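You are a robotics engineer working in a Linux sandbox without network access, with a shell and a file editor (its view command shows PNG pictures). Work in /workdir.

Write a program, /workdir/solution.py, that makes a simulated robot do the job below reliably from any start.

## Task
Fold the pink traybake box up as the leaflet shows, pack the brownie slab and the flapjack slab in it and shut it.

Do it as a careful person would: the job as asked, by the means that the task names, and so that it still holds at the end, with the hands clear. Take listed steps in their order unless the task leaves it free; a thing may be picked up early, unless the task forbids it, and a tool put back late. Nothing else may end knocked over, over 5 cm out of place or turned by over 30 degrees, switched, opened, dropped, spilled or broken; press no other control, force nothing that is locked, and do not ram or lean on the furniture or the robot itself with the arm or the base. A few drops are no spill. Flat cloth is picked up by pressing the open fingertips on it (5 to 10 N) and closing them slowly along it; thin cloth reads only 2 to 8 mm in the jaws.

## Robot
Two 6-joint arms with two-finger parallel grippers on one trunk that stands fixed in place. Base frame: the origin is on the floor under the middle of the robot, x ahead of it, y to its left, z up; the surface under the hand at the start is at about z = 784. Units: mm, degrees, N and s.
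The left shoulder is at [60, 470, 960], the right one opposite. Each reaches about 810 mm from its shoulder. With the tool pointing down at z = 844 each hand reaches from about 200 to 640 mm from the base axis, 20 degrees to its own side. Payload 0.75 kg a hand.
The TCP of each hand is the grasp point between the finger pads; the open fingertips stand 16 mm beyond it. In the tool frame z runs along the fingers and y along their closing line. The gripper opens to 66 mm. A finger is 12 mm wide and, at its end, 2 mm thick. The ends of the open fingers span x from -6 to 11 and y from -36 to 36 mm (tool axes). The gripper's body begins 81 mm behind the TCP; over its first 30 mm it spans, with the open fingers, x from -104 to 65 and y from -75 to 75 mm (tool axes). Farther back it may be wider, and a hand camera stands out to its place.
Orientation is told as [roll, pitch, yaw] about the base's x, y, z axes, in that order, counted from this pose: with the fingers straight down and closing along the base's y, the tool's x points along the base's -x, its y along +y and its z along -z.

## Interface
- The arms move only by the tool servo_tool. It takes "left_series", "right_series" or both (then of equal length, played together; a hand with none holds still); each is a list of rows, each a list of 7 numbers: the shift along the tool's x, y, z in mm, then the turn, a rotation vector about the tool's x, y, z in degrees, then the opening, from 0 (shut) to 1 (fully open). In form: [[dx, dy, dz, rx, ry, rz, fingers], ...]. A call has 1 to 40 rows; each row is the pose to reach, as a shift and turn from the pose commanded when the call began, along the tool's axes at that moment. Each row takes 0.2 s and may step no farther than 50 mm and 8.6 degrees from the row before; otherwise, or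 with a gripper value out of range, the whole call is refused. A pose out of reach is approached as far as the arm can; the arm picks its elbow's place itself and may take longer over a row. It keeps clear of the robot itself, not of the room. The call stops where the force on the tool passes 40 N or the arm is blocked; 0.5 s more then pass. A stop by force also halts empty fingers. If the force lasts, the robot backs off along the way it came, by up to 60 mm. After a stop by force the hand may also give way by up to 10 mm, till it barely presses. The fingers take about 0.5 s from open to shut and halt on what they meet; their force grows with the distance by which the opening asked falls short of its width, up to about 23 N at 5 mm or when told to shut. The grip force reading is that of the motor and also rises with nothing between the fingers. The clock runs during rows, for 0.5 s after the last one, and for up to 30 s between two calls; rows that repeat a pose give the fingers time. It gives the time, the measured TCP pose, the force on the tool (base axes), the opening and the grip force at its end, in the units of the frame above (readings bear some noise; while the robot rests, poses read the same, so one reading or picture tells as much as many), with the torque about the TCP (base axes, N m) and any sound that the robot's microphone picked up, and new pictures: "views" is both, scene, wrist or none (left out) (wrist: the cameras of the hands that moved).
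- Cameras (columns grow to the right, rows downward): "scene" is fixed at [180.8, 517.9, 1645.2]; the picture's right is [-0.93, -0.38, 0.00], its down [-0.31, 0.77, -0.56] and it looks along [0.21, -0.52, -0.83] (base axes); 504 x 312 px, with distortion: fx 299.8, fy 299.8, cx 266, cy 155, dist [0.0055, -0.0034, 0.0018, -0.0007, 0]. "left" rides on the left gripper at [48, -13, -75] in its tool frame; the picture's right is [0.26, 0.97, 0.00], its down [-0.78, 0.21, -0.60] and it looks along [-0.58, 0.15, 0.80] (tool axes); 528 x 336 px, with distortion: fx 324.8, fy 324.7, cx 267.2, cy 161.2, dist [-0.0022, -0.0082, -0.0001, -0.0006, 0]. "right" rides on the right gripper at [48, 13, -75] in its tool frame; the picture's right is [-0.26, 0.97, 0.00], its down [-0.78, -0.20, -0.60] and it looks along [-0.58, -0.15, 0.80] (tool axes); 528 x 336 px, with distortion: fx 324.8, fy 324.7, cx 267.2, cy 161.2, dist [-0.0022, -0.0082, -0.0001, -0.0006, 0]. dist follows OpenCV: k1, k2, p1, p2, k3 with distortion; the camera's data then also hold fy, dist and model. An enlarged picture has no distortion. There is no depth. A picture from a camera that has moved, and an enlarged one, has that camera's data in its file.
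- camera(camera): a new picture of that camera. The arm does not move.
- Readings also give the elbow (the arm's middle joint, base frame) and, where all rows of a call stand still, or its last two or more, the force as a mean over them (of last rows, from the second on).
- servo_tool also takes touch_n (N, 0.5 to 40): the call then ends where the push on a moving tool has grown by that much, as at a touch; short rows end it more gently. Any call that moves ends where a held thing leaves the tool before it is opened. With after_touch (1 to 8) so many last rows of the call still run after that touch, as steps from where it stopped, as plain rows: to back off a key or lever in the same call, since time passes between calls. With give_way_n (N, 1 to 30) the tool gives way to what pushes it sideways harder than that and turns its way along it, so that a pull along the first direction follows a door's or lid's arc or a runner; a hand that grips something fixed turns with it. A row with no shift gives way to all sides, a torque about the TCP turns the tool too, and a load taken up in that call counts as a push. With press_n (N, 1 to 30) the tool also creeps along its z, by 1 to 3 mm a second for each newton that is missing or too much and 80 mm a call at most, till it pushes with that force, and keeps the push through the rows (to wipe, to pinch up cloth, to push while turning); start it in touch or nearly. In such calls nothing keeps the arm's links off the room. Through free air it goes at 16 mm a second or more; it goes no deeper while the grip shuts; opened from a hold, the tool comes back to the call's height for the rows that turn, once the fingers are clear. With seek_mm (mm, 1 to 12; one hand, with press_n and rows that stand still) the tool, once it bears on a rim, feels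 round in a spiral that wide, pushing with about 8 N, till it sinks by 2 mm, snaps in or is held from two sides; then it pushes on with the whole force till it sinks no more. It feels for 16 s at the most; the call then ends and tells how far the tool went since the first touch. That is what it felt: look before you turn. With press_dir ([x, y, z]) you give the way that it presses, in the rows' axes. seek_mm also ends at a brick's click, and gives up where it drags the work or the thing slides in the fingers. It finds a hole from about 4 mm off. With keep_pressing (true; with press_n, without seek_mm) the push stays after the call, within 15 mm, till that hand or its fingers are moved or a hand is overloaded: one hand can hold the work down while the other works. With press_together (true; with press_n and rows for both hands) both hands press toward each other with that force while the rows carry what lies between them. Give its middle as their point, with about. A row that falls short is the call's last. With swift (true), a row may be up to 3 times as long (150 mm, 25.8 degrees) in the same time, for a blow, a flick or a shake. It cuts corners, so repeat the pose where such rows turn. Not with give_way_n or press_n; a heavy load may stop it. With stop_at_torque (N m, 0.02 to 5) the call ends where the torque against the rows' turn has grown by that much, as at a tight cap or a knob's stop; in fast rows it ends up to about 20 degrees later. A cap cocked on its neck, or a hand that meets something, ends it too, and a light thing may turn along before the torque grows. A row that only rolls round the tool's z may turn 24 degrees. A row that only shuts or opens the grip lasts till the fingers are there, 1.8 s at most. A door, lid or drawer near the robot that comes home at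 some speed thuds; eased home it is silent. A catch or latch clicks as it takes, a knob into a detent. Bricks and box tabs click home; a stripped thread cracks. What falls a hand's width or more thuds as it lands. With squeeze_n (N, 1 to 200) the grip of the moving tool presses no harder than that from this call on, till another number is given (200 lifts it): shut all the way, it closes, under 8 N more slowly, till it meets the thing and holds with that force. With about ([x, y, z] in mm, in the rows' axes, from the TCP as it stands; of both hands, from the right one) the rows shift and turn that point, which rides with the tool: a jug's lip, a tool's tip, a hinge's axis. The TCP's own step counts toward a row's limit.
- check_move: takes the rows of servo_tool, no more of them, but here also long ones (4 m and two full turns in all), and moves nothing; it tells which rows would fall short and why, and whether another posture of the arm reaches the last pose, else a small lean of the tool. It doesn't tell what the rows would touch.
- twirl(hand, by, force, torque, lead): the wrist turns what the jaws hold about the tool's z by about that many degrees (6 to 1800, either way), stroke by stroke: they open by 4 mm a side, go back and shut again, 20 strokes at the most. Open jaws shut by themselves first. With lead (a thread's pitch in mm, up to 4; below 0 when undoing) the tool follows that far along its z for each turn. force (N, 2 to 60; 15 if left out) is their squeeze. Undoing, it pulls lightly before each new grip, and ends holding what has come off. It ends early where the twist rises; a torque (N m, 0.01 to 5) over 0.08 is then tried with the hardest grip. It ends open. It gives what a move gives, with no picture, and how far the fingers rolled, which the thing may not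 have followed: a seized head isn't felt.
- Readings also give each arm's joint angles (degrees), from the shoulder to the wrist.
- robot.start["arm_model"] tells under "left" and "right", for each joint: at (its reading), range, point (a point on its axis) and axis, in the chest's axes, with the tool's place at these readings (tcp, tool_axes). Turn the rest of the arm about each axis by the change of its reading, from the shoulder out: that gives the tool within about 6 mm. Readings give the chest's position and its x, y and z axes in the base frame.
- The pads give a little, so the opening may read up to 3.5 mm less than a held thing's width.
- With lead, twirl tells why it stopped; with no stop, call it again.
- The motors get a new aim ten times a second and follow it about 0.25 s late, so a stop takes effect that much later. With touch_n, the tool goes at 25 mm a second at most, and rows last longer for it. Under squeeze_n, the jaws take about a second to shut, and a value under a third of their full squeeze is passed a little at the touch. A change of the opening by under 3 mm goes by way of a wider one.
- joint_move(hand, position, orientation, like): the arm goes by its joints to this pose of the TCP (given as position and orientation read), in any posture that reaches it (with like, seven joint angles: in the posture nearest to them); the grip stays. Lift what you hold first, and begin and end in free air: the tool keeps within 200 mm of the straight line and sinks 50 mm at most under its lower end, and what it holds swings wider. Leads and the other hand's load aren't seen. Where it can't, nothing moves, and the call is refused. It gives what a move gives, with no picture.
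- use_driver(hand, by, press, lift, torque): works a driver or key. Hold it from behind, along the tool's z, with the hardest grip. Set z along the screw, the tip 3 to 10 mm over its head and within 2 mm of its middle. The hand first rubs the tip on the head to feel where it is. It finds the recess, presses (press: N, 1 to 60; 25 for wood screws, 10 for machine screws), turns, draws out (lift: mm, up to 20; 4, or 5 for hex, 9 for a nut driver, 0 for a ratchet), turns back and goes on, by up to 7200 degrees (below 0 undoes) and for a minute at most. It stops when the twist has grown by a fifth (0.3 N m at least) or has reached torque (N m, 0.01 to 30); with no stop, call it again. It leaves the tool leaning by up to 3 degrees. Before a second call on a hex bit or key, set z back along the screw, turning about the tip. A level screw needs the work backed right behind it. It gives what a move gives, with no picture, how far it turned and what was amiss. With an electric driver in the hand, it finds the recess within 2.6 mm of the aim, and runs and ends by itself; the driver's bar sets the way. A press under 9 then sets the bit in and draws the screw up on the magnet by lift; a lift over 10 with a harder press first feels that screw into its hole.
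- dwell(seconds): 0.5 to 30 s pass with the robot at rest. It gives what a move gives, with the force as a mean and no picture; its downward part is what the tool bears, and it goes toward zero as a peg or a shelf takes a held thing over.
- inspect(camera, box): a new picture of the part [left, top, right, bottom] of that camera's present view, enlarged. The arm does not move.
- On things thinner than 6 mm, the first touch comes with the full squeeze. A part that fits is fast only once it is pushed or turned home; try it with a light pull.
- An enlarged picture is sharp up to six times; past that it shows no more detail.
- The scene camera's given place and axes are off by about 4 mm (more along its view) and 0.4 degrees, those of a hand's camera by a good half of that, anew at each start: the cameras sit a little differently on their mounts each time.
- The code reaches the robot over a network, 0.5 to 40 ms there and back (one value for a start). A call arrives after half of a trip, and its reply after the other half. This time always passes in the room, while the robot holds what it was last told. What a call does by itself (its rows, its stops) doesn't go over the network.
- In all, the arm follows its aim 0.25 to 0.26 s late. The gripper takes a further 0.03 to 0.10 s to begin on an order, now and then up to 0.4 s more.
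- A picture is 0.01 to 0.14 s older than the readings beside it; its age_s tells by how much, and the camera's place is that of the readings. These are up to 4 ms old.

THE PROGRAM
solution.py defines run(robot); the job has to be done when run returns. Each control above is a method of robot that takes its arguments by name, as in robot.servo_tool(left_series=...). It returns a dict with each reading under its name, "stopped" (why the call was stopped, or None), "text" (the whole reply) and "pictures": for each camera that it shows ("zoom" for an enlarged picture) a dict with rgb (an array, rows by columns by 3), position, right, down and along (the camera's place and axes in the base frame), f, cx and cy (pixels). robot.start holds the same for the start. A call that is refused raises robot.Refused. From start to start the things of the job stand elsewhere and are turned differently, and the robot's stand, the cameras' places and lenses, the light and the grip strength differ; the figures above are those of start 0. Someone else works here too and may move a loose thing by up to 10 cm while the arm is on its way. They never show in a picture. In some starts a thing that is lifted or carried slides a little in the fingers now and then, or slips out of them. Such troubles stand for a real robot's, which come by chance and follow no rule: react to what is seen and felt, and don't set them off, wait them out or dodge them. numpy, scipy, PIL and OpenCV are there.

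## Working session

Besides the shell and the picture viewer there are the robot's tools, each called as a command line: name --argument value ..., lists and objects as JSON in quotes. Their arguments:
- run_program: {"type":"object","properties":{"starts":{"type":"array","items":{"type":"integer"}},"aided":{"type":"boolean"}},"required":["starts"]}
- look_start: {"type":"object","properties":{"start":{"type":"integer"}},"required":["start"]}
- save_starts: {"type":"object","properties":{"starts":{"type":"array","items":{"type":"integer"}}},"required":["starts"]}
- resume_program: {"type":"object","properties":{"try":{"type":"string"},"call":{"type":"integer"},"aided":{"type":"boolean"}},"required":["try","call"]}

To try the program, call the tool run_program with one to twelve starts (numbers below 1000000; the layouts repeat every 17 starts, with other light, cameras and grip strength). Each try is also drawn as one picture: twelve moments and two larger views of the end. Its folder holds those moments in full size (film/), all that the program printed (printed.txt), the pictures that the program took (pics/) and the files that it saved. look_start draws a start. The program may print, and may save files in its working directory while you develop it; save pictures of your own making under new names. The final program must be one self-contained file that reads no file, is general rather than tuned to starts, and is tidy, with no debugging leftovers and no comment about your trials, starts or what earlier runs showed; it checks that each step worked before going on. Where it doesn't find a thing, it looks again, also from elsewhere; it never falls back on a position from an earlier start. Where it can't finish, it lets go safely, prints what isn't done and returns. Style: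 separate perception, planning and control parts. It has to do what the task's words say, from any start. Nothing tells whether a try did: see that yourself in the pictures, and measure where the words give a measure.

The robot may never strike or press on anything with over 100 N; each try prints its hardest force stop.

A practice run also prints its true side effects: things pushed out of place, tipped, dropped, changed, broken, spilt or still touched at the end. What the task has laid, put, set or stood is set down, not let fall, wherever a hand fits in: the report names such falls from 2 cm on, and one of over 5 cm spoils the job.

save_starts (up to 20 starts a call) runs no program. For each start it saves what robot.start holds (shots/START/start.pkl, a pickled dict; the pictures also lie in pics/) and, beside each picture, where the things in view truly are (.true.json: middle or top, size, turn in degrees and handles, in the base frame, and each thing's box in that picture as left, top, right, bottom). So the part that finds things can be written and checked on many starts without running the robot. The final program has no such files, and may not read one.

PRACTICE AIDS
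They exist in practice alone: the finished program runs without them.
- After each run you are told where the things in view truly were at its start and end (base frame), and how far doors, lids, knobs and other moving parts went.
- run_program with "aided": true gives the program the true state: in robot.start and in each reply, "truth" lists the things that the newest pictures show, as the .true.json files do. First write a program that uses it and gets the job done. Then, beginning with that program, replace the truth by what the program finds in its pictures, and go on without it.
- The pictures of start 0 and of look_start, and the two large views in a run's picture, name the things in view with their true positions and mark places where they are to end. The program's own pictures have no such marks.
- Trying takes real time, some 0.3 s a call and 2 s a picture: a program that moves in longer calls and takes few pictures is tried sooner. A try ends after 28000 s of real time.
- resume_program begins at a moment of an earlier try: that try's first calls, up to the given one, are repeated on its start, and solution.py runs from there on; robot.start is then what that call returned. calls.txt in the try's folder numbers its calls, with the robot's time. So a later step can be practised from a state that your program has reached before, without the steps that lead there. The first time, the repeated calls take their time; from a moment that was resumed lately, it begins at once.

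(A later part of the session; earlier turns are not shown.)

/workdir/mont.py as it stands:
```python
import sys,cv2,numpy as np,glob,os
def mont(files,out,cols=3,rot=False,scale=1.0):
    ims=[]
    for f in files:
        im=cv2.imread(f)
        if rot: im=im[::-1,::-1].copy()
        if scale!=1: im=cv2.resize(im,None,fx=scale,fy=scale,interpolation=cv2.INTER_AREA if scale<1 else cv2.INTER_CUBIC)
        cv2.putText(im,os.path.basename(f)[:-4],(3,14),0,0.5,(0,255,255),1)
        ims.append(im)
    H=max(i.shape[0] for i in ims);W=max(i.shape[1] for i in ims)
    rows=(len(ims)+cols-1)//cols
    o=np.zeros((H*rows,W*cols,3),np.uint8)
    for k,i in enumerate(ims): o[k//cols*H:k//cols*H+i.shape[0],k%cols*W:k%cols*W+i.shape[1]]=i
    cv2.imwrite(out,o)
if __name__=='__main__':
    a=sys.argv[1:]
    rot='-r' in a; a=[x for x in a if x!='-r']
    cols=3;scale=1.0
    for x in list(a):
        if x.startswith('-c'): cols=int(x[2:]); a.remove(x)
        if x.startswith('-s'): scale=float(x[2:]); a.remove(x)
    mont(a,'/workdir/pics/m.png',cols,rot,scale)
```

View /workdir/pics/m1.png

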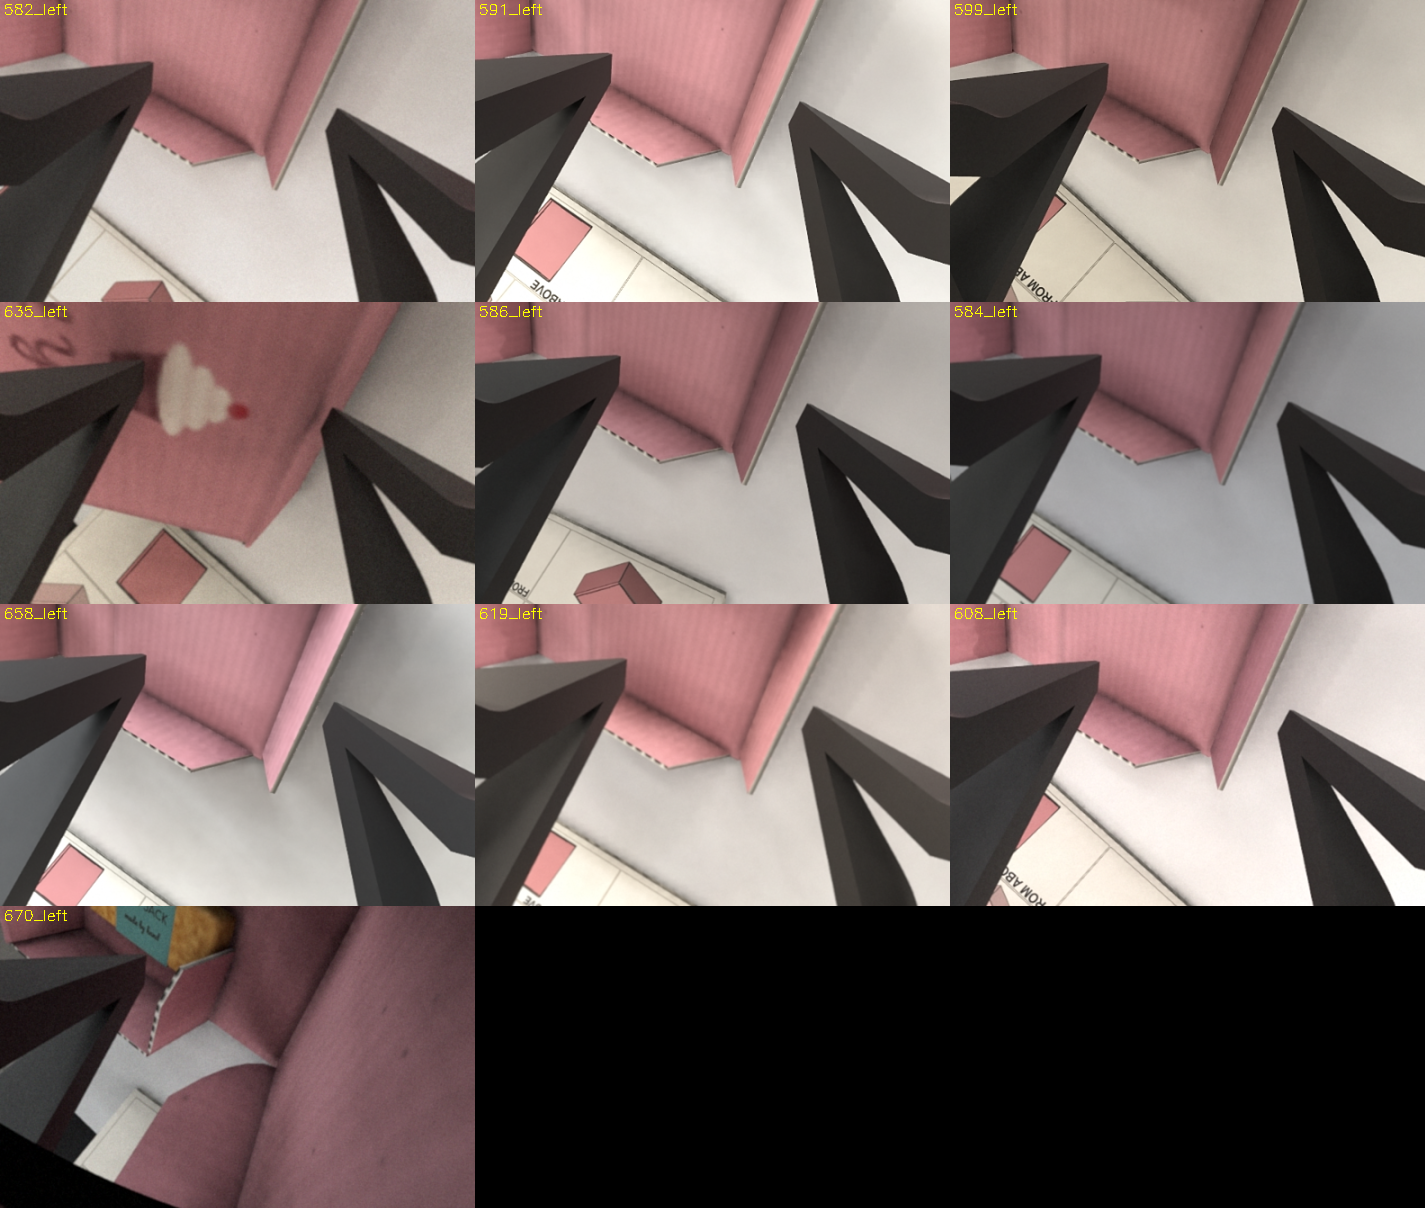

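View /workdir/pics/m2.png

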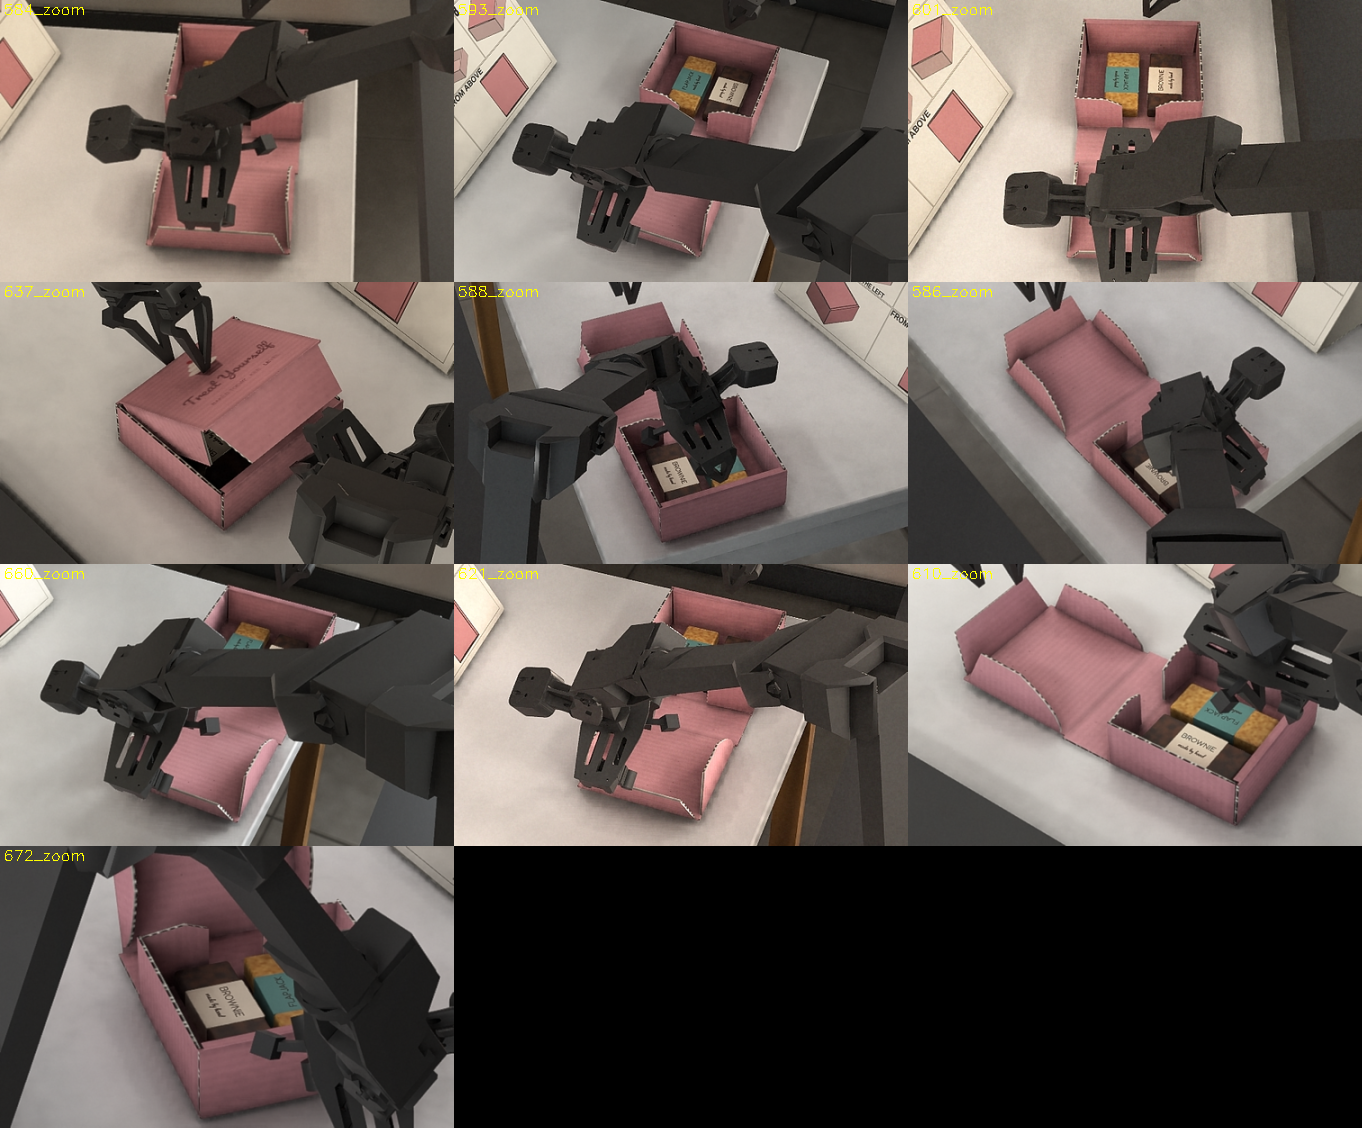

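```bash
cd /workdir; cat src/b_perception.py; cat pv.py; cat t/shut2.py
```

```text
# =============================================================================
# Perception
# =============================================================================

def ramp(values, zero, one):
    return np.clip((values - zero) / (one - zero), 0, 1)


class Camera:
    def __init__(self, data, frame):
        self.frame, self.size = frame, vec(*data["rgb"].shape[1::-1])
        self.focal, self.centre = vec(data["f"], data.get("fy", data["f"])), vec(data["cx"], data["cy"])
        self.distortion = data.get("dist", np.zeros(5))

    def project(self, points):
        local = self.frame.into(points)
        x, y = np.moveaxis(np.clip(local[..., :2] / np.maximum(local[..., 2:], 1e-3), -1.6, 1.6), -1, 0)
        k1, k2, p1, p2, k3 = self.distortion
        r = x * x + y * y
        scale = 1 + r * (k1 + r * (k2 + r * k3))
        return np.stack([x * scale + 2 * p1 * x * y + p2 * (r + 2 * x * x),
                         y * scale + p1 * (r + 2 * y * y) + 2 * p2 * x * y], -1) * self.focal + self.centre

    def pixel_size(self, point):
        return np.linalg.norm(point - self.frame.p) / self.focal[0]


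class Picture(Camera):
    """A picture with its camera's frame, its colours relative to white, and where the dark robot hides things."""

    def __init__(self, data, frame, doubt):
        """`doubt` tells by how much the camera may be off, in mm and in degrees about its PIVOT."""
        super().__init__(data, frame)
        self.doubt = doubt
        rgb = cv2.GaussianBlur(data["rgb"].astype("float32"), (0, 0), 0.6) + 6
        red, blue, self.light = np.log(rgb[..., 0] / rgb[..., 1]), np.log(rgb[..., 2] / rgb[..., 1]), rgb.mean(2)
        magenta = cv2.blur(red + blue, (5, 5))  # a warm or cold cast hardly changes this
        card = (magenta > 0.2) & (self.light > 50)
        grey = (np.abs(magenta) < 0.13) & (np.abs(red - blue) < 0.4) & (rgb.max(2) < 250)
        grey &= self.light >= np.percentile(self.light[grey], 60) if grey.any() else False
        self.red, self.blue = (tint - (np.median(tint[grey]) if grey.any() else 0) for tint in (red, blue))
        pink = self.red + 1.5 * np.minimum(cv2.blur(self.blue, (3, 3)) + 0.03, 0)
        usual = (max(np.median(pink[card]), 0.15), np.median(self.light[card])) if card.sum() > 300 else (0.3, 150)
        pink, shade = pink / usual[0], self.light / usual[1]
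        dark = (shade < 0.72) & (cv2.blur(pink, (3, 3)) < 0.7 + 0.3 * ramp(shade, 0.6, 0.4))
        self.pink = np.clip(pink, 0, 1)
        self.hidden = cv2.dilate(cv2.erode(dark.astype("float32"), np.ones((5, 5))), np.ones((11, 11)))


def sample(layer, pixels, outside=0.0):
    return ndimage.map_coordinates(layer, [pixels[..., 1], pixels[..., 0]], order=1, cval=outside)


def given_frame(data):
    u, _, v = np.linalg.svd(np.column_stack([data["right"], data["down"], data["along"]]))
    return Frame(vec(*data["position"]), u @ v)


PIVOT = 100 * EZ  # in a camera's axes; near the fingertips, for a hand's camera

# ---- following the box ------------------------------------------------------

def crease_along(name, a, b):
    """The crease that an edge of a panel lies along, or None for a cut edge."""
    for crease in CREASES:
        parent, hinge, outward, _ = PANELS[crease]
        if name in (crease, parent) and np.abs((np.array([a, b]) - hinge) @ outward).max() < 1:
            return crease
    return None


def edges(outline):
    """Each edge of a polygon with the way out of it."""
    sense = np.sign(cv2.contourArea(outline.astype("float32"), True))
    corners = lifted(outline, 0)
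    return [(a, b, sense * np.cross(unit(b - a), EZ)) for a, b in zip(corners, np.roll(corners, -1, 0))]


def _rim_table():
    """Points along the flat panels' edges: place, the way out of the card, panel, and whether it is a cut edge."""
    rows = []
    for index, (name, panel) in enumerate(PANELS.items()):
        for a, b, out in edges(panel.outline):
            length, crease = np.linalg.norm(b - a), crease_along(name, a, b)
            if length > 8 and crease in (None, name):
                spots = np.linspace(3, length - 3, int(length / 4))
                rows += [(a + spot * unit(b - a), out, index, not crease) for spot in spots]
    return map(np.array, zip(*rows))


def _inner_points(outline):
    """A grid of points well inside a flat panel."""
    grid = product(*(np.arange(low + 6, high, 11) for low, high in zip(outline.min(0), outline.max(0))))
    inside = [point for point in grid if cv2.pointPolygonTest(outline.astype("float32"), point, True) > 5]
    return lifted(np.reshape(inside, (-1, 2)), CARD / 2)


def _faces(name):
    """The planes that bound a flat panel: normals, distances, and which are pink, as cut edges aren't."""
    hull = PANELS[name].outline[ConvexHull(PANELS[name].outline).vertices]
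    rows = [(out, out @ a, bool(crease_along(name, a, b))) for a, b, out in edges(hull)]
    return [np.array(part) for part in zip((EZ, CARD, True), (-EZ, 0, True), *rows)]


RIM, RIM_OUT, RIM_PANEL, RIM_CUT = _rim_table()
INNER = {name: _inner_points(panel.outline) for name, panel in PANELS.items()}
FACES = [_faces(name) for name in PANELS]
MOVED_BY = np.array([[hangs_on(name, crease) for crease in CREASES] for name in PANELS])
Rims = namedtuple("Rims", "points across along panel")


def cast(frames, eye, points):
    """For rays from the eye through points: how far along that way they meet a panel, and whether it is pink."""
    met, pink = np.full(points.shape[:-1], np.inf), np.zeros(points.shape[:-1], bool)
    for frame, (normals, distances, colours) in zip(frames, FACES):
        rates = (points - eye) @ (frame.R @ normals.T) + 1e-9
        crossings = (distances - normals @ frame.into(eye)) / rates
        entries = np.where(rates < 0, crossings, -np.inf)
        entry = entries.max(-1)
        first = (entry > 0) & (entry < np.minimum(met, np.where(rates > 0, crossings, np.inf).min(-1)))
        met[first], pink[first] = entry[first], colours[entries[first].argmax(-1)]
    return met, pink


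def visible_rims(box, picture, among=slice(None)):
    """The rim points at which a picture should show the pink end, with the ways across and along the rim."""
    frames = [box.frame.times(frame) for frame in panel_frames(box.angles).values()]
    eye, panel = picture.frame.p, RIM_PANEL[among]
    origins, axes = (np.array(part)[panel] for part in zip(*frames))
    normal, outward = axes[:, :, 2], np.einsum("nij,nj->ni", axes, RIM_OUT[among])
    middle = np.einsum("nij,nj->ni", axes, RIM[among] + CARD / 2 * EZ) + origins
    sight, distance = units(eye - middle), np.linalg.norm(eye - middle, axis=1)
    side, along = np.sign(np.sum(sight * normal, 1, keepdims=True)), np.cross(normal, outward)
    across = side * units(np.cross(along, sight))
    points = middle + CARD / 2 * np.where(RIM_CUT[among, None], side * normal, across)
    blur = np.maximum(1.1 * distance / picture.focal[0], 1.2)[:, None] * across
    met, pink = cast(frames, eye, np.array([points - blur, points, points + blur]))
    keep = pink[0] & ~pink[2] & ((1 - met[1]) * distance < 4)
    return Rims(points[keep], across[keep], along[keep], panel[keep])


def find_rims(picture, rims, reach):
    """Where across each rim, within `reach` mm, the pink falls off most: offset, fall, and whether the place shows."""
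    step = max(0.7 * picture.pixel_size(rims.points.mean(0)), 0.45) if len(rims.points) else 1.0
    count = int(reach / step) + 4
    offsets = np.arange(-count, count + 1) * step
    start, end, beside = picture.project(rims.points + np.array([0 * rims.along, rims.across, 1.3 * rims.along]))
    pixels = start[:, None] + offsets[:, None] * (end - start)[:, None]
    pink = np.mean([sample(picture.pink, pixels + k * (beside - start)[:, None]) for k in (-1, 0, 1)], 0)
    shows = sample(picture.hidden, pixels, 1.0) == 0
    fall, offsets = (pink[:, :-4] - pink[:, 4:]) * (shows[:, :-4] & shows[:, 4:]), offsets[2:-2]
    best = 1 + np.argmax((fall * (1 - 0.35 * (offsets / offsets[-1]) ** 2))[:, 1:-1], 1)
    before, peak, after = (fall[np.arange(len(fall)), best + k] for k in (-1, 0, 1))
    offset = offsets[best] + step / 2 * np.clip((before - after) / np.minimum(before - 2 * peak + after, -1e-6), -2, 2)
    return offset, peak * (peak >= np.maximum(before, after)), shows[:, count - 2] & shows[:, count + 2]


def support(box, pictures, crease, among):
    """For each panel, how well the pictures bear out the chosen rims; the crease's own panel also has to look pink."""
    scores = np.zeros(len(PANELS))
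    inner = box.frame.out(panel_frames(box.angles)[crease].out(INNER[crease]))
    for picture in pictures:
        pixels = picture.project(inner)
        bare = (sample(picture.pink, pixels) < 0.3) & (sample(picture.hidden, pixels, 1.0) == 0)
        scores[list(PANELS).index(crease)] -= 0.3 * bare.sum()
        rims = visible_rims(box, picture, among)
        offset, fall, shows = find_rims(picture, rims, 2.5)
        np.add.at(scores, rims.panel, (np.minimum(fall, 0.6) / (1 + (offset / 4) ** 2) - 0.2) * shows)
    return dict(zip(PANELS, scores))


def search_angle(box, pictures, crease):
    """Tries all angles of one crease; the inner wall's takes the narrow wall top along."""
    def turned(by):
        share = 0.45 * (crease == "inner wall")
        return box._replace(angles={**box.angles, crease: box.angles[crease] + (1 - share) * by,
                                    "wall top": box.angles["wall top"] + share * by})

    def merit(by, among):
        scores = support(turned(by), pictures, crease, among)
        farther_out = [name for name in PANELS if name != crease and hangs_on(name, crease)]
        scores.update({name: max(scores[name], -1) for name in farther_out})  # these may stand at other angles
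        return sum(scores.values()) - min(abs(by) / 10, 2)

    now = box.angles[crease] + box.angles["wall top"] * (crease == "inner wall")
    low, high = (-3, 98) if PANELS[crease].parent == "base" else (-40, 125)
    high = {"inner wall": 185, "back wall": 94, "lid": 100}.get(crease, high)
    turns = np.array([by for by in np.arange(-210, 210, 3.5) if low < now + by < high or by == 0])
    merits = np.array([merit(by, MOVED_BY[RIM_PANEL, CREASES.index(crease)]) for by in turns])
    peaks = sorted(np.flatnonzero(merits == ndimage.maximum_filter1d(merits, 7)), key=lambda i: -merits[i])[:3]
    # All rims judge between the best angles, since a panel also hides some.
    return turned(max(turns[peaks], key=lambda by: merit(by, slice(None))))


def search_place(box, pictures, reach):
    """Tries places and turns of the whole box within `reach` mm, on ever finer grids."""
    step = reach / 6
    while True:
        grid = np.array(list(product(range(-6, 7), range(-6, 7), [0]))) * step
        turns = np.arange(-5, 6) * step / 3.3
        scores = np.zeros((len(turns), len(grid)))
        for picture in pictures:
            rims = visible_rims(box, picture)
            pairs = rims.points[::3] - box.frame.p + np.multiply.outer([-0.8 * step, 0.8 * step], rims.across[::3])
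            for score, by in zip(scores, turns):
                pixels = picture.project(pairs[:, None] @ about_z(by).T + grid[:, None] + box.frame.p)
                inner, outer = sample(picture.pink, pixels)
                score += np.sum((inner - outer - 0.1) * (sample(picture.hidden, pixels[1], 1.0) == 0), 1)
        i, j = np.unravel_index(np.argmax(scores - np.linalg.norm(grid, axis=1) / reach), scores.shape)
        box = box._replace(frame=Frame(box.frame.p + grid[j], about_z(turns[i]) @ box.frame.R))
        if step < 4:
            return box
        step /= 2.7


Fit = namedtuple("Fit", "box covariance shown matched")


def fit(box, pictures, doubts, reaches=(7, 4, 2.5, 2.5)):
    """Moves the box, its creases and the pictures' frames till the rims lie on the edges that the pictures show.

    `doubts` are the spreads of the box's x, y and yaw and of each crease. The result tells the covariance of these
    and of each picture's shift and turn, and for each panel how many rim points showed and how many matched.
    """
    spreads = np.concatenate([doubts] + [np.repeat(picture.doubt, 3) for picture in pictures])
    change = np.zeros(len(spreads))
    for reach in reaches:
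        rows, offsets, noises, panels, shown = [], [], [], [], np.zeros(len(PANELS))
        frames = [box.frame.times(frame) for frame in panel_frames(box.angles).values()][1:]
        hinges = [(frame.out(PANELS[name].hinge), frame.R @ np.cross(PANELS[name].outward, EZ))
                  for name, frame in zip(CREASES, frames)]
        for i, picture in enumerate(pictures):
            rims = visible_rims(box, picture)
            offset, fall, shows = find_rims(picture, rims, reach)
            lever = [np.radians(np.cross(rims.points - origin, rims.across)) @ axis
                     for origin, axis in [(box.frame.p, EZ), *hinges, (picture.frame.out(PIVOT), np.eye(3))]]
            row = np.zeros((len(offset), len(spreads)))
            row[:, :3] = np.column_stack([rims.across[:, :2], lever[0]])
            row[:, 3:len(doubts)] = np.transpose(lever[1:-1]) * MOVED_BY[rims.panel]
            row[:, len(doubts) + 6 * i:][:, :6] = -np.column_stack([rims.across, lever[-1]])
            found = fall > 0.25
            rows.append(row[found]), offsets.append(offset[found]), panels.append(rims.panel[found])
            noises.append(0.4 + 0.5 * np.linalg.norm(rims.points[found] - picture.frame.p, axis=1) / picture.focal[0])
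            shown += np.bincount(rims.panel[shows | found], minlength=len(PANELS))
        rows, offsets, noises, panels = map(np.concatenate, (rows, offsets, noises, panels))
        step = np.zeros(len(spreads))
        for width in np.geomspace(reach, max(reach / 5, 0.8), 6):
            weights = 1 / noises ** 2 / (1 + ((offsets - rows @ step) / width) ** 2) ** 2
            covariance = np.linalg.inv(rows.T * weights @ rows + np.diag(spreads ** -2.0))
            step = covariance @ (rows.T * weights @ offsets - change / spreads ** 2)
        change += step
        box = Box(Frame(box.frame.p + (*step[:2], 0), about_z(step[2]) @ box.frame.R),
                  {name: box.angles[name] + by for name, by in zip(CREASES, step[3:])})
        for picture, (shift, tilt) in zip(pictures, step[len(doubts):].reshape(-1, 2, 3)):
            pivot, R = picture.frame.out(PIVOT), turn(tilt)
            picture.frame = Frame(pivot + shift - R @ pivot, R).times(picture.frame)
    matched = np.bincount(panels[np.abs(offsets - rows @ step) < 1.5 * noises], minlength=len(PANELS))
    return Fit(box, covariance, shown, matched)


def convincing(result):
    return result.matched.sum() > max(40, 0.55 * result.shown.sum())


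def follow(box, pictures, changed):
    """The box as the pictures show it, after the given creases have been worked on; None if it isn't near its place."""
    doubts = np.r_[6, 6, 3, [10 if name in changed else 0.5 + 3 * (abs(box.angles[name]) > 3) for name in CREASES]]
    best = None
    for reach in (15, 130):
        guess = search_place(box, pictures, reach)
        for crease in changed:
            guess = guess if crease == "wall top" else search_angle(guess, pictures, crease)
        result = fit(guess, [copy(picture) for picture in pictures], doubts)
        if best is None or result.matched.sum() > 1.15 * best.matched.sum():
            best = result
        if best.matched.sum() > max(80, 0.72 * best.shown.sum()):
            break
    return best if convincing(best) else None


def follow_likeliest(boxes, pictures, changed):
    """As `follow`, from whichever of several guesses the pictures bear out best."""
    results = filter(None, (follow(box, pictures, changed) for box in boxes))
    return max(results, key=lambda result: 3 * result.matched.sum() - result.shown.sum(), default=None)


# ---- finding the blank and the slabs ----------------------------------------

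def table_grid(step):
    """Points, by x and y, over all of the table that the arms may reach."""
    x, y = np.meshgrid(np.arange(150, 800, step), np.arange(-450, 700, step), indexing="ij")
    return np.stack([x, y, np.full_like(x, TABLE_Z)], -1)


def find_blank(pictures):
    """The flat blank, wherever it lies, or None."""
    step = 6.0
    grid = table_grid(step)
    views = [(picture, picture.project(grid)) for picture in pictures]
    pink = sum((sample(picture.pink, pixels) - 0.4) * (1 - sample(picture.hidden, pixels, 1.0))
               for picture, pixels in views)
    places = []
    for yaw in range(-180, 180, 4):
        shape = np.zeros((117, 117), "float32")
        for panel in PANELS.values():
            corners = lifted(panel.outline, 0) @ about_z(yaw).T
            cv2.fillPoly(shape, [np.round(corners[:, 1::-1] / step + 58).astype("int32")], 1)
        scores = cv2.filter2D(pink.astype("float32"), -1, shape, borderType=cv2.BORDER_CONSTANT)
        places.append((scores.max(), *grid.reshape(-1, 3)[scores.argmax(), :2], yaw))
    result = follow(Box(Frame.on_table(*max(places)[1:]), dict.fromkeys(CREASES, 0.0)), pictures, ())
    return result and result.box


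def slab_colours(picture, name):
    """How much each pixel looks like a slab's paper band, and like its cake."""
    red, blue = cv2.blur(picture.red, (3, 3)), cv2.blur(picture.blue, (3, 3))
    if name == "flapjack":
        return ramp(red, -0.05, -0.22), ramp(blue, -0.15, -0.38) * ramp(red, 0, 0.1)
    bright = ramp(picture.light / np.percentile(picture.light, 92), 0.45, 0.65)
    brown = (0.3 + 0.7 * ramp(red - blue, 0.08, 0.22)) * ramp(red + 2 * blue, 0.5, 0.3) * ramp(blue, -0.36, -0.24)
    white = cv2.morphologyEx(bright * ramp(np.abs(red), 0.3, 0.18), cv2.MORPH_CLOSE, np.ones((5, 5)))
    return white, (1 - bright) * brown


def slab_likeness(picture, colours, origins, R, step):
    """For slabs at these origins: how like a slab the band and the two ends look, and how unlike one the ground."""
    half = SLAB / 2
    lines = [np.linspace(0.7 - size, size - 0.7, int(2 * size / step)) for size in half[:2]]
    top = lifted(list(product(*lines)), SLAB[2])
    ring = rim_points(np.array([(1, 1), (-1, 1), (-1, -1), (1, -1)]) * (half[:2] + step / 2), step)
    eye = (picture.frame.p - origins.mean(0)) @ R
    facing_eye = np.any((np.abs(ring) > half[:2]) & (np.sign(ring) * (eye[:2] - ring) > 0), 1)
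    ring = np.column_stack([ring, SLAB[2] * ~facing_eye])
    (band, cake), y = colours, top[:, 1]

    def mean(layer, points):
        return sample(layer, picture.project(points @ R.T + origins[:, None]), 0.5).mean(1)

    return np.array([mean(band, top[np.abs(y) < BAND / 2]), mean(cake, top[y > BAND / 2]),
                     mean(cake, top[y < -BAND / 2]), 1 - mean(cake, ring)])


def fit_slab(picture, colours, slab, least):
    """Moves and turns a slab in its plane till it fits a picture; None if it doesn't."""
    colours = [cv2.GaussianBlur(layer, (0, 0), 1.0 / picture.pixel_size(slab.p)) for layer in colours]
    shifts = np.array(list(product(range(-2, 3), range(-2, 3), [0])))
    for step in (5, 2.5, 1.2, 0.6):
        origins, turns = slab.out(shifts * step), [slab.R @ about_z(by * step) for by in range(-2, 3)]
        likeness = np.array([slab_likeness(picture, colours, origins, R, 3.0).T for R in turns])
        i, j = np.unravel_index(np.argmax(likeness @ (2, 1, 1, 1)), likeness.shape[:2])
        slab = Frame(origins[j], turns[i])
    return slab if likeness[i, j].min() > least and likeness[i, j].mean() > least + 0.2 else None


def follow_slab(picture, name, slab):
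    """A slab that lies flat about where it is expected, or None."""
    return fit_slab(picture, slab_colours(picture, name), slab, 0.45) if lies_flat(slab) else None


def likeliest_slab(picture, colours, pitch, box):
    """The score and frame of the best place for a slab with an end on the ground; a pitched one is near the box."""
    grid = table_grid(6.0) + SLAB[1] / 2 * abs(sin(pitch)) * EZ
    band, cake = (sample(layer, picture.project(grid + SLAB[2] * EZ)) for layer in colours)
    likely = (cv2.blur(band, (5, 5)) > 0.6) & (cv2.blur(cake, (19, 19)) > 0.07)
    if pitch:
        likely &= np.abs(box.into(grid)).max(-1) < 140
    if not likely.any():
        return 0.0, None
    origins, turns = grid[likely], [about_z(yaw) @ turn(pitch * EX) for yaw in range(-90, 90, 10)]
    scores = np.array([slab_likeness(picture, colours, origins, R, 11.0).prod(0) for R in turns])
    i, j = np.unravel_index(scores.argmax(), scores.shape)
    slab = fit_slab(picture, colours, Frame(origins[j], turns[i]), 0.55)
    return (slab_likeness(picture, colours, slab.p[None], slab.R, 3.0).prod() if slab else 0.0), slab


def find_slab(picture, name, box):
    """A slab that lies flat anywhere in a picture or leans on the box, or None."""
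    colours = slab_colours(picture, name)
    found = [(*likeliest_slab(picture, colours, pitch, box), pitch) for pitch in (0, 22, -22, 35, -35, 48, -48)]
    _, slab, _ = max(found, key=lambda way: way[0] * (0.9 if way[2] else 1))
    middle = SLAB[2] / 2 * EZ
    return slab and Frame(slab.out(middle) - middle, about_z(slab.yaw))


# ---- calibrating the arms on the flat blank ---------------------------------

View = namedtuple("View", "hand joints picture place")


def locate_camera(picture, blank, reach):
    """Moves a picture's frame till it fits the flat blank; gives the covariance of its shift and turn, or None."""
    picture.frame = blank.frame.times(search_place(blank, [picture], reach).frame.inverse()).times(picture.frame)
    result = fit(blank, [picture], np.full(3 + len(CREASES), 1e-3), (min(reach / 2, 12), 6, 4, 2.5, 2.5))
    return result.covariance[-6:, -6:] if convincing(result) else None


def calibrate(views, blanks, models):
    """The arm models and the blank's places that explain the hands' views of it best, and the views that agree."""
    count = len(ArmModel.USUAL)
    usual = np.r_[ArmModel.USUAL, ArmModel.USUAL, np.ravel([(*blank.frame.p[:2], blank.frame.yaw) for blank in blanks])]
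    spread = np.r_[ArmModel.SPREAD, ArmModel.SPREAD, [12, 12, 2] * len(blanks)]
    values = np.r_[models["left"].errors, models["right"].errors, usual[2 * count:]]
    scatter = np.diag(np.repeat([0.7, 0.18], 3) ** 2)

    def unpack(x):
        places = x[2 * count:].reshape(-1, 3)
        return ({hand: ArmModel(hand, x[i * count:][:count]) for i, hand in enumerate(HANDS)},
                [blank._replace(frame=Frame.on_table(*place)) for blank, place in zip(blanks, places)])

    def misses(x):
        arms, places = unpack(x)
        rows = [np.zeros(0)]
        for view, seen, weight in located:
            told, seen = arms[view.hand].camera(view.joints), places[view.place].frame.times(seen)
            rows.append(weight @ np.r_[seen.out(PIVOT) - told.out(PIVOT), turn_of(seen.R @ told.R.T)])
        return np.concatenate(rows)

    for reach in (50, 10):
        located = []
        for view in views:
            view.picture.frame = models[view.hand].camera(view.joints)
            covariance = locate_camera(view.picture, blanks[view.place], reach)
            if covariance is not None:
                located.append((view, blanks[view.place].frame.inverse().times(view.picture.frame),
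                                np.linalg.inv(np.linalg.cholesky(covariance + scatter))))
        start = misses(values)
        slopes = np.transpose([(misses(values + 0.01 * step) - start) / 0.01 for step in np.diag(spread)])
        for width in np.geomspace(20, 4, 8):
            miss = misses(values)
            sizes = np.linalg.norm(miss.reshape(-1, 6), axis=1)
            weighted = slopes.T / np.repeat(1 + (sizes / width) ** 2, 6)
            values = values - spread * np.linalg.solve(weighted @ slopes + np.eye(len(values)),
                                                       weighted @ miss + (values - usual) / spread)
        models, blanks = unpack(values)
    return models, blanks, [view for (view, _, _), size in zip(located, sizes) if size < 5]
"""offline perception helpers"""
import sys,glob,time; sys.path.insert(0,'/workdir')
import lv
exec(''.join(open(f).read() for f in sorted(glob.glob('/workdir/src/*.py')))+open('/workdir/dev/harness.py').read())
exec(open('/workdir/dev/cal.py').read())
def models(n): return {h:ArmModel(h,np.concatenate([CAL[n][h][k] for k in ('off','mt','mr','bt','br','flex','ln')])) for h in HANDS}
def draw(box,pic,rgb,s=1.5,layer=False,text=''):
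    im=rgb if not layer else np.dstack([pic.pink*255,pic.pink*255,np.maximum(pic.pink*255,pic.hidden*120)]).astype('uint8')
    im=cv2.resize(im,None,fx=s,fy=s,interpolation=cv2.INTER_CUBIC)
    if box:
        r=visible_rims(box,pic); o,f,sh=find_rims(pic,r,2.5)
        for u,oo,ff,ss in zip(pic.project(r.points),o,f,sh):
            cv2.circle(im,tuple(((u+.5)*s-.5).round().astype(int)),1,(0,200,0) if ff>.25 and abs(oo)<1.3 else (255,0,0) if ss else (0,0,255),-1)
    cv2.putText(im,text,(3,14),0,.5,(255,255,0)); return im
import sys; sys.path.insert(0,"/workdir")
from lk import *
import os
from multiprocessing import Pool
def one(d):
    run='%d_%s'%(int(os.path.basename(d)[:3]),d.split('start')[-1]); o=[]
    try: K=looks(run)
    except Exception as e: return []
    for n,k in K.items():
        if not k['at'].endswith('press_lid'): continue
        P=pics(k); t=k['true'] and k['true'].angles
        s='%s %d n%d true %s'%(run,n,len(P),t and [round(t[c]) for c in BACK])
        for Q in (P,P[1:]):
            r=Q and follow_likeliest([k['box']],Q,list(BACK))
            s+=' | %s'%(r and ([round(r.box.angles[c]) for c in BACK],int(r.matched.sum()),int(r.shown.sum())),)
        o.append(s)
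    return o
ds=[d for d in sorted(glob.glob('/workdir/runs/0[5-7]*_start*')) if os.path.exists(d+'/out.txt') and '== shut' in open(d+'/out.txt').read() and os.path.exists(d+'/log.pkl')]
with Pool(4) as p:
    for o in p.imap(one,ds):
        for s in o: print(s)
```

```bash
cd /workdir; cat lk.py; sed -n '/^class Eyes/,$p' src/d_control.py; cat runs/079_start903778/pics/607_zoom.json; grep -h -A3 'raise_back' runs/07[5-7]_start*/out.txt | head -20; ls -d runs/07*/out.txt | cut -d_ -f1 | uniq -c
```

```text
"""lk.py RUN N [N...] : redo a logged look offline and draw prior / result / truth"""
from pv import *
def looks(run):
    L=lv.load(run); out={}
    for i,e in enumerate(L):
        if 'look' in e:
            k=thaw(e['look'],None); n=len(k['frames']); datas=[next(iter(x['r']['pictures'].values())) for x in L[i-n+1:i+1]]
            datas=sorted(datas,key=lambda d:'dist' in d); k['datas']=datas; k['at']=e['at']; out[e['n']]=k
    return out
def pics(k): return [Picture(d,f,(1.5,0.05) if j==0 else (1.2,0.25)) for j,(d,f) in enumerate(zip(k['datas'],k['frames']))]
if __name__=='__main__':
    K=looks(sys.argv[1]); ims=[]
    for n in map(int,[a for a in sys.argv[2:] if a[0]!='-']):
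        k=K[n]; P=pics(k); r=follow_likeliest(k.get('boxes',[k['box']]),P,k['changed'])
        print(n,k['at'],k['changed'],r and (r.matched.sum(),r.shown.sum()))
        for c in CREASES:
            t=k['true'].angles[c] if k['true'] else 0
            if abs(t)>2 or abs(k['box'].angles[c])>2 or r and abs(r.box.angles[c])>2: print('   %s prior %.0f got %s true %.0f'%(short(c),k['box'].angles[c],r and round(r.box.angles[c]),t),end=';')
        print()
        for d,p in zip(k['datas'],P):
            ims.append(draw(r.box if r and '-t' not in sys.argv else k['true'] or k['box'],p,d['rgb'],0.85,'-l' in sys.argv,str(n)))
    lv.tile(ims,3 if len(ims)!=4 else 2)
class Eyes:
    """Takes pictures, each with its camera's true frame as far as that is known."""

    def __init__(self, rig):
        self.rig = rig
        self.cameras = {name: Camera(data, given_frame(data)) for name, data in rig.robot.start["pictures"].items()}
        self.given_scene_frame = self.cameras["scene"].frame

    def scene(self, points):
        """The scene camera's picture, enlarged as far as it still shows the given points."""
        camera = self.cameras["scene"]
        pixels = np.clip(camera.project(points), 0, camera.size)
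        size = camera.size * np.clip(((np.ptp(pixels, axis=0) + 16) / camera.size).max(), 0.17, 0.98)
        corner = np.clip((pixels.min(0) + pixels.max(0) - size) / 2, 0, camera.size - size)
        reply = self.rig.robot.inspect(camera="scene", box=[int(value) for value in (*corner, *(corner + size))])
        return Picture(reply["pictures"]["zoom"], camera.frame, (1.5, 0.05))

    def hand(self, hand, doubt=(1.2, 0.25)):
        arm = self.rig.arms[hand]
        return Picture(self.rig.robot.camera(camera=hand)["pictures"][hand], arm.model.camera(arm.joints), doubt)

    def all_showing(self, box, close_up=False):
        """Pictures of the box from all cameras that see it or, for a close-up, from the hands' cameras that do."""
        pictures = []
        for hand, arm in self.rig.arms.items():
            camera = self.cameras[hand]
            camera.frame = arm.model.camera(arm.joints)
            pixels = camera.project(visible_rims(box, camera).points)
            free = camera.size * (1, 1 if arm.width > 20 else 0.4)
            if np.all((pixels > 0) & (pixels < free), 1).sum() > 25:
                pictures.append(self.hand(hand))
        return pictures if close_up and pictures else [self.scene(box.frame.out(box_corners(box.angles))), *pictures]
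{"position": [9.2, -1000.3, 1552.5], "right": [0.9349, -0.355, 0.0], "down": [-0.1932, -0.5086, -0.8391], "along": [0.2979, 0.7844, -0.544], "f": 1048.0, "cx": 243.4, "cy": 164.8, "age_s": 0.129}== raise_back 396 t777
  400 grip_wal WT=95
  406 square_b FBE=85
  413 peek (401 69 1.5) BW=90 L=27 FL=18 NBE=90 FBE=90
--
== raise_back 406 t795
  416 square_b FBE=86
  423 peek (399 72 0.7) BW=90 L=27 FL=18 NBE=90 FBE=90
  426 raise_ba BW=43 L=12 FL=15 NBE=87 FBE=87
--
== raise_back 398 t783
  408 square_b FBE=86
  415 peek (397 73 2.7) BW=90 L=27 FL=18 NBE=90 FBE=90
  418 raise_ba BW=42 L=12 FL=15 NBE=86(+3~1) FBE=87
--
== raise_back 391 t774
  401 square_b FBE=86
  408 peek (400 73 2.6) BW=90 L=28 FL=19 NBE=90 FBE=90
  411 raise_ba BW=43 L=12 FL=16 NBE=87 FBE=87
--
      1 runs/070
      1 runs/071
      1 runs/072
      1 runs/074
      8 runs/075
```

```bash
cd /workdir; cat > t/raised.py <<'EOF'
import sys,glob,os
sys.path.insert(0,"/workdir")
from mont import mont
def raised(d):
    """number of the left picture after the second raise_back: follows the last dwell of 10.5 s"""
    L=[l.split() for l in open(d+'/calls.txt') if l[0].isdigit()]
    k=max(i for i in range(1,len(L)) if L[i][3]=='dwell' and abs(float(L[i][1])-float(L[i-1][1])-10.5)<.25)
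    shots=[i for i in range(len(L)) if L[i][3] in('camera','inspect')]
    P=sorted(glob.glob(d+'/pics/*.png')); P=P[len(P)-len(shots):]
    j=min(i for i in range(len(shots)) if shots[i]>k)
    out=[P[j]]
    while j+1<len(shots) and shots[j+1]==shots[j]+1: j+=1; out.append(P[j])
    nxt=[P[j+1]]; j+=1
    while j+1<len(shots) and shots[j+1]==shots[j]+1: j+=1; nxt.append(P[j])
    return out,nxt
if __name__=='__main__':
    A=[raised(d) for d in sorted(glob.glob(f'/workdir/runs/{sys.argv[1]}_start*'))]
    for a in A: print([[os.path.basename(f) for f in x] for x in a])
    mont([a[0][0] for a in A],'/workdir/pics/m1.png',3,False,.9)
    mont([a[0][-1] for a in A],'/workdir/pics/m2.png',3,False,.9)
EOF
python3 t/raised.py 079
```

```text
[['607_left.png', '608_zoom.png'], ['621_left.png', '622_zoom.png']]
[['616_left.png', '617_zoom.png'], ['630_left.png', '631_zoom.png']]
[['624_left.png', '625_zoom.png'], ['637_left.png', '638_zoom.png']]
[['622_left.png', '623_zoom.png'], ['635_left.png', '636_right.png', '637_zoom.png']]
[['611_left.png', '612_zoom.png'], ['624_left.png', '625_zoom.png']]
[['609_left.png', '610_zoom.png'], ['623_left.png', '624_zoom.png']]
[['683_left.png', '684_zoom.png'], ['696_left.png', '697_zoom.png']]
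[['644_left.png', '645_zoom.png'], ['657_left.png', '658_zoom.png']]
[['633_left.png', '634_zoom.png'], ['646_left.png', '647_zoom.png']]
[['606_left.png', '607_zoom.png'], ['619_left.png', '620_right.png', '621_zoom.png']]
```

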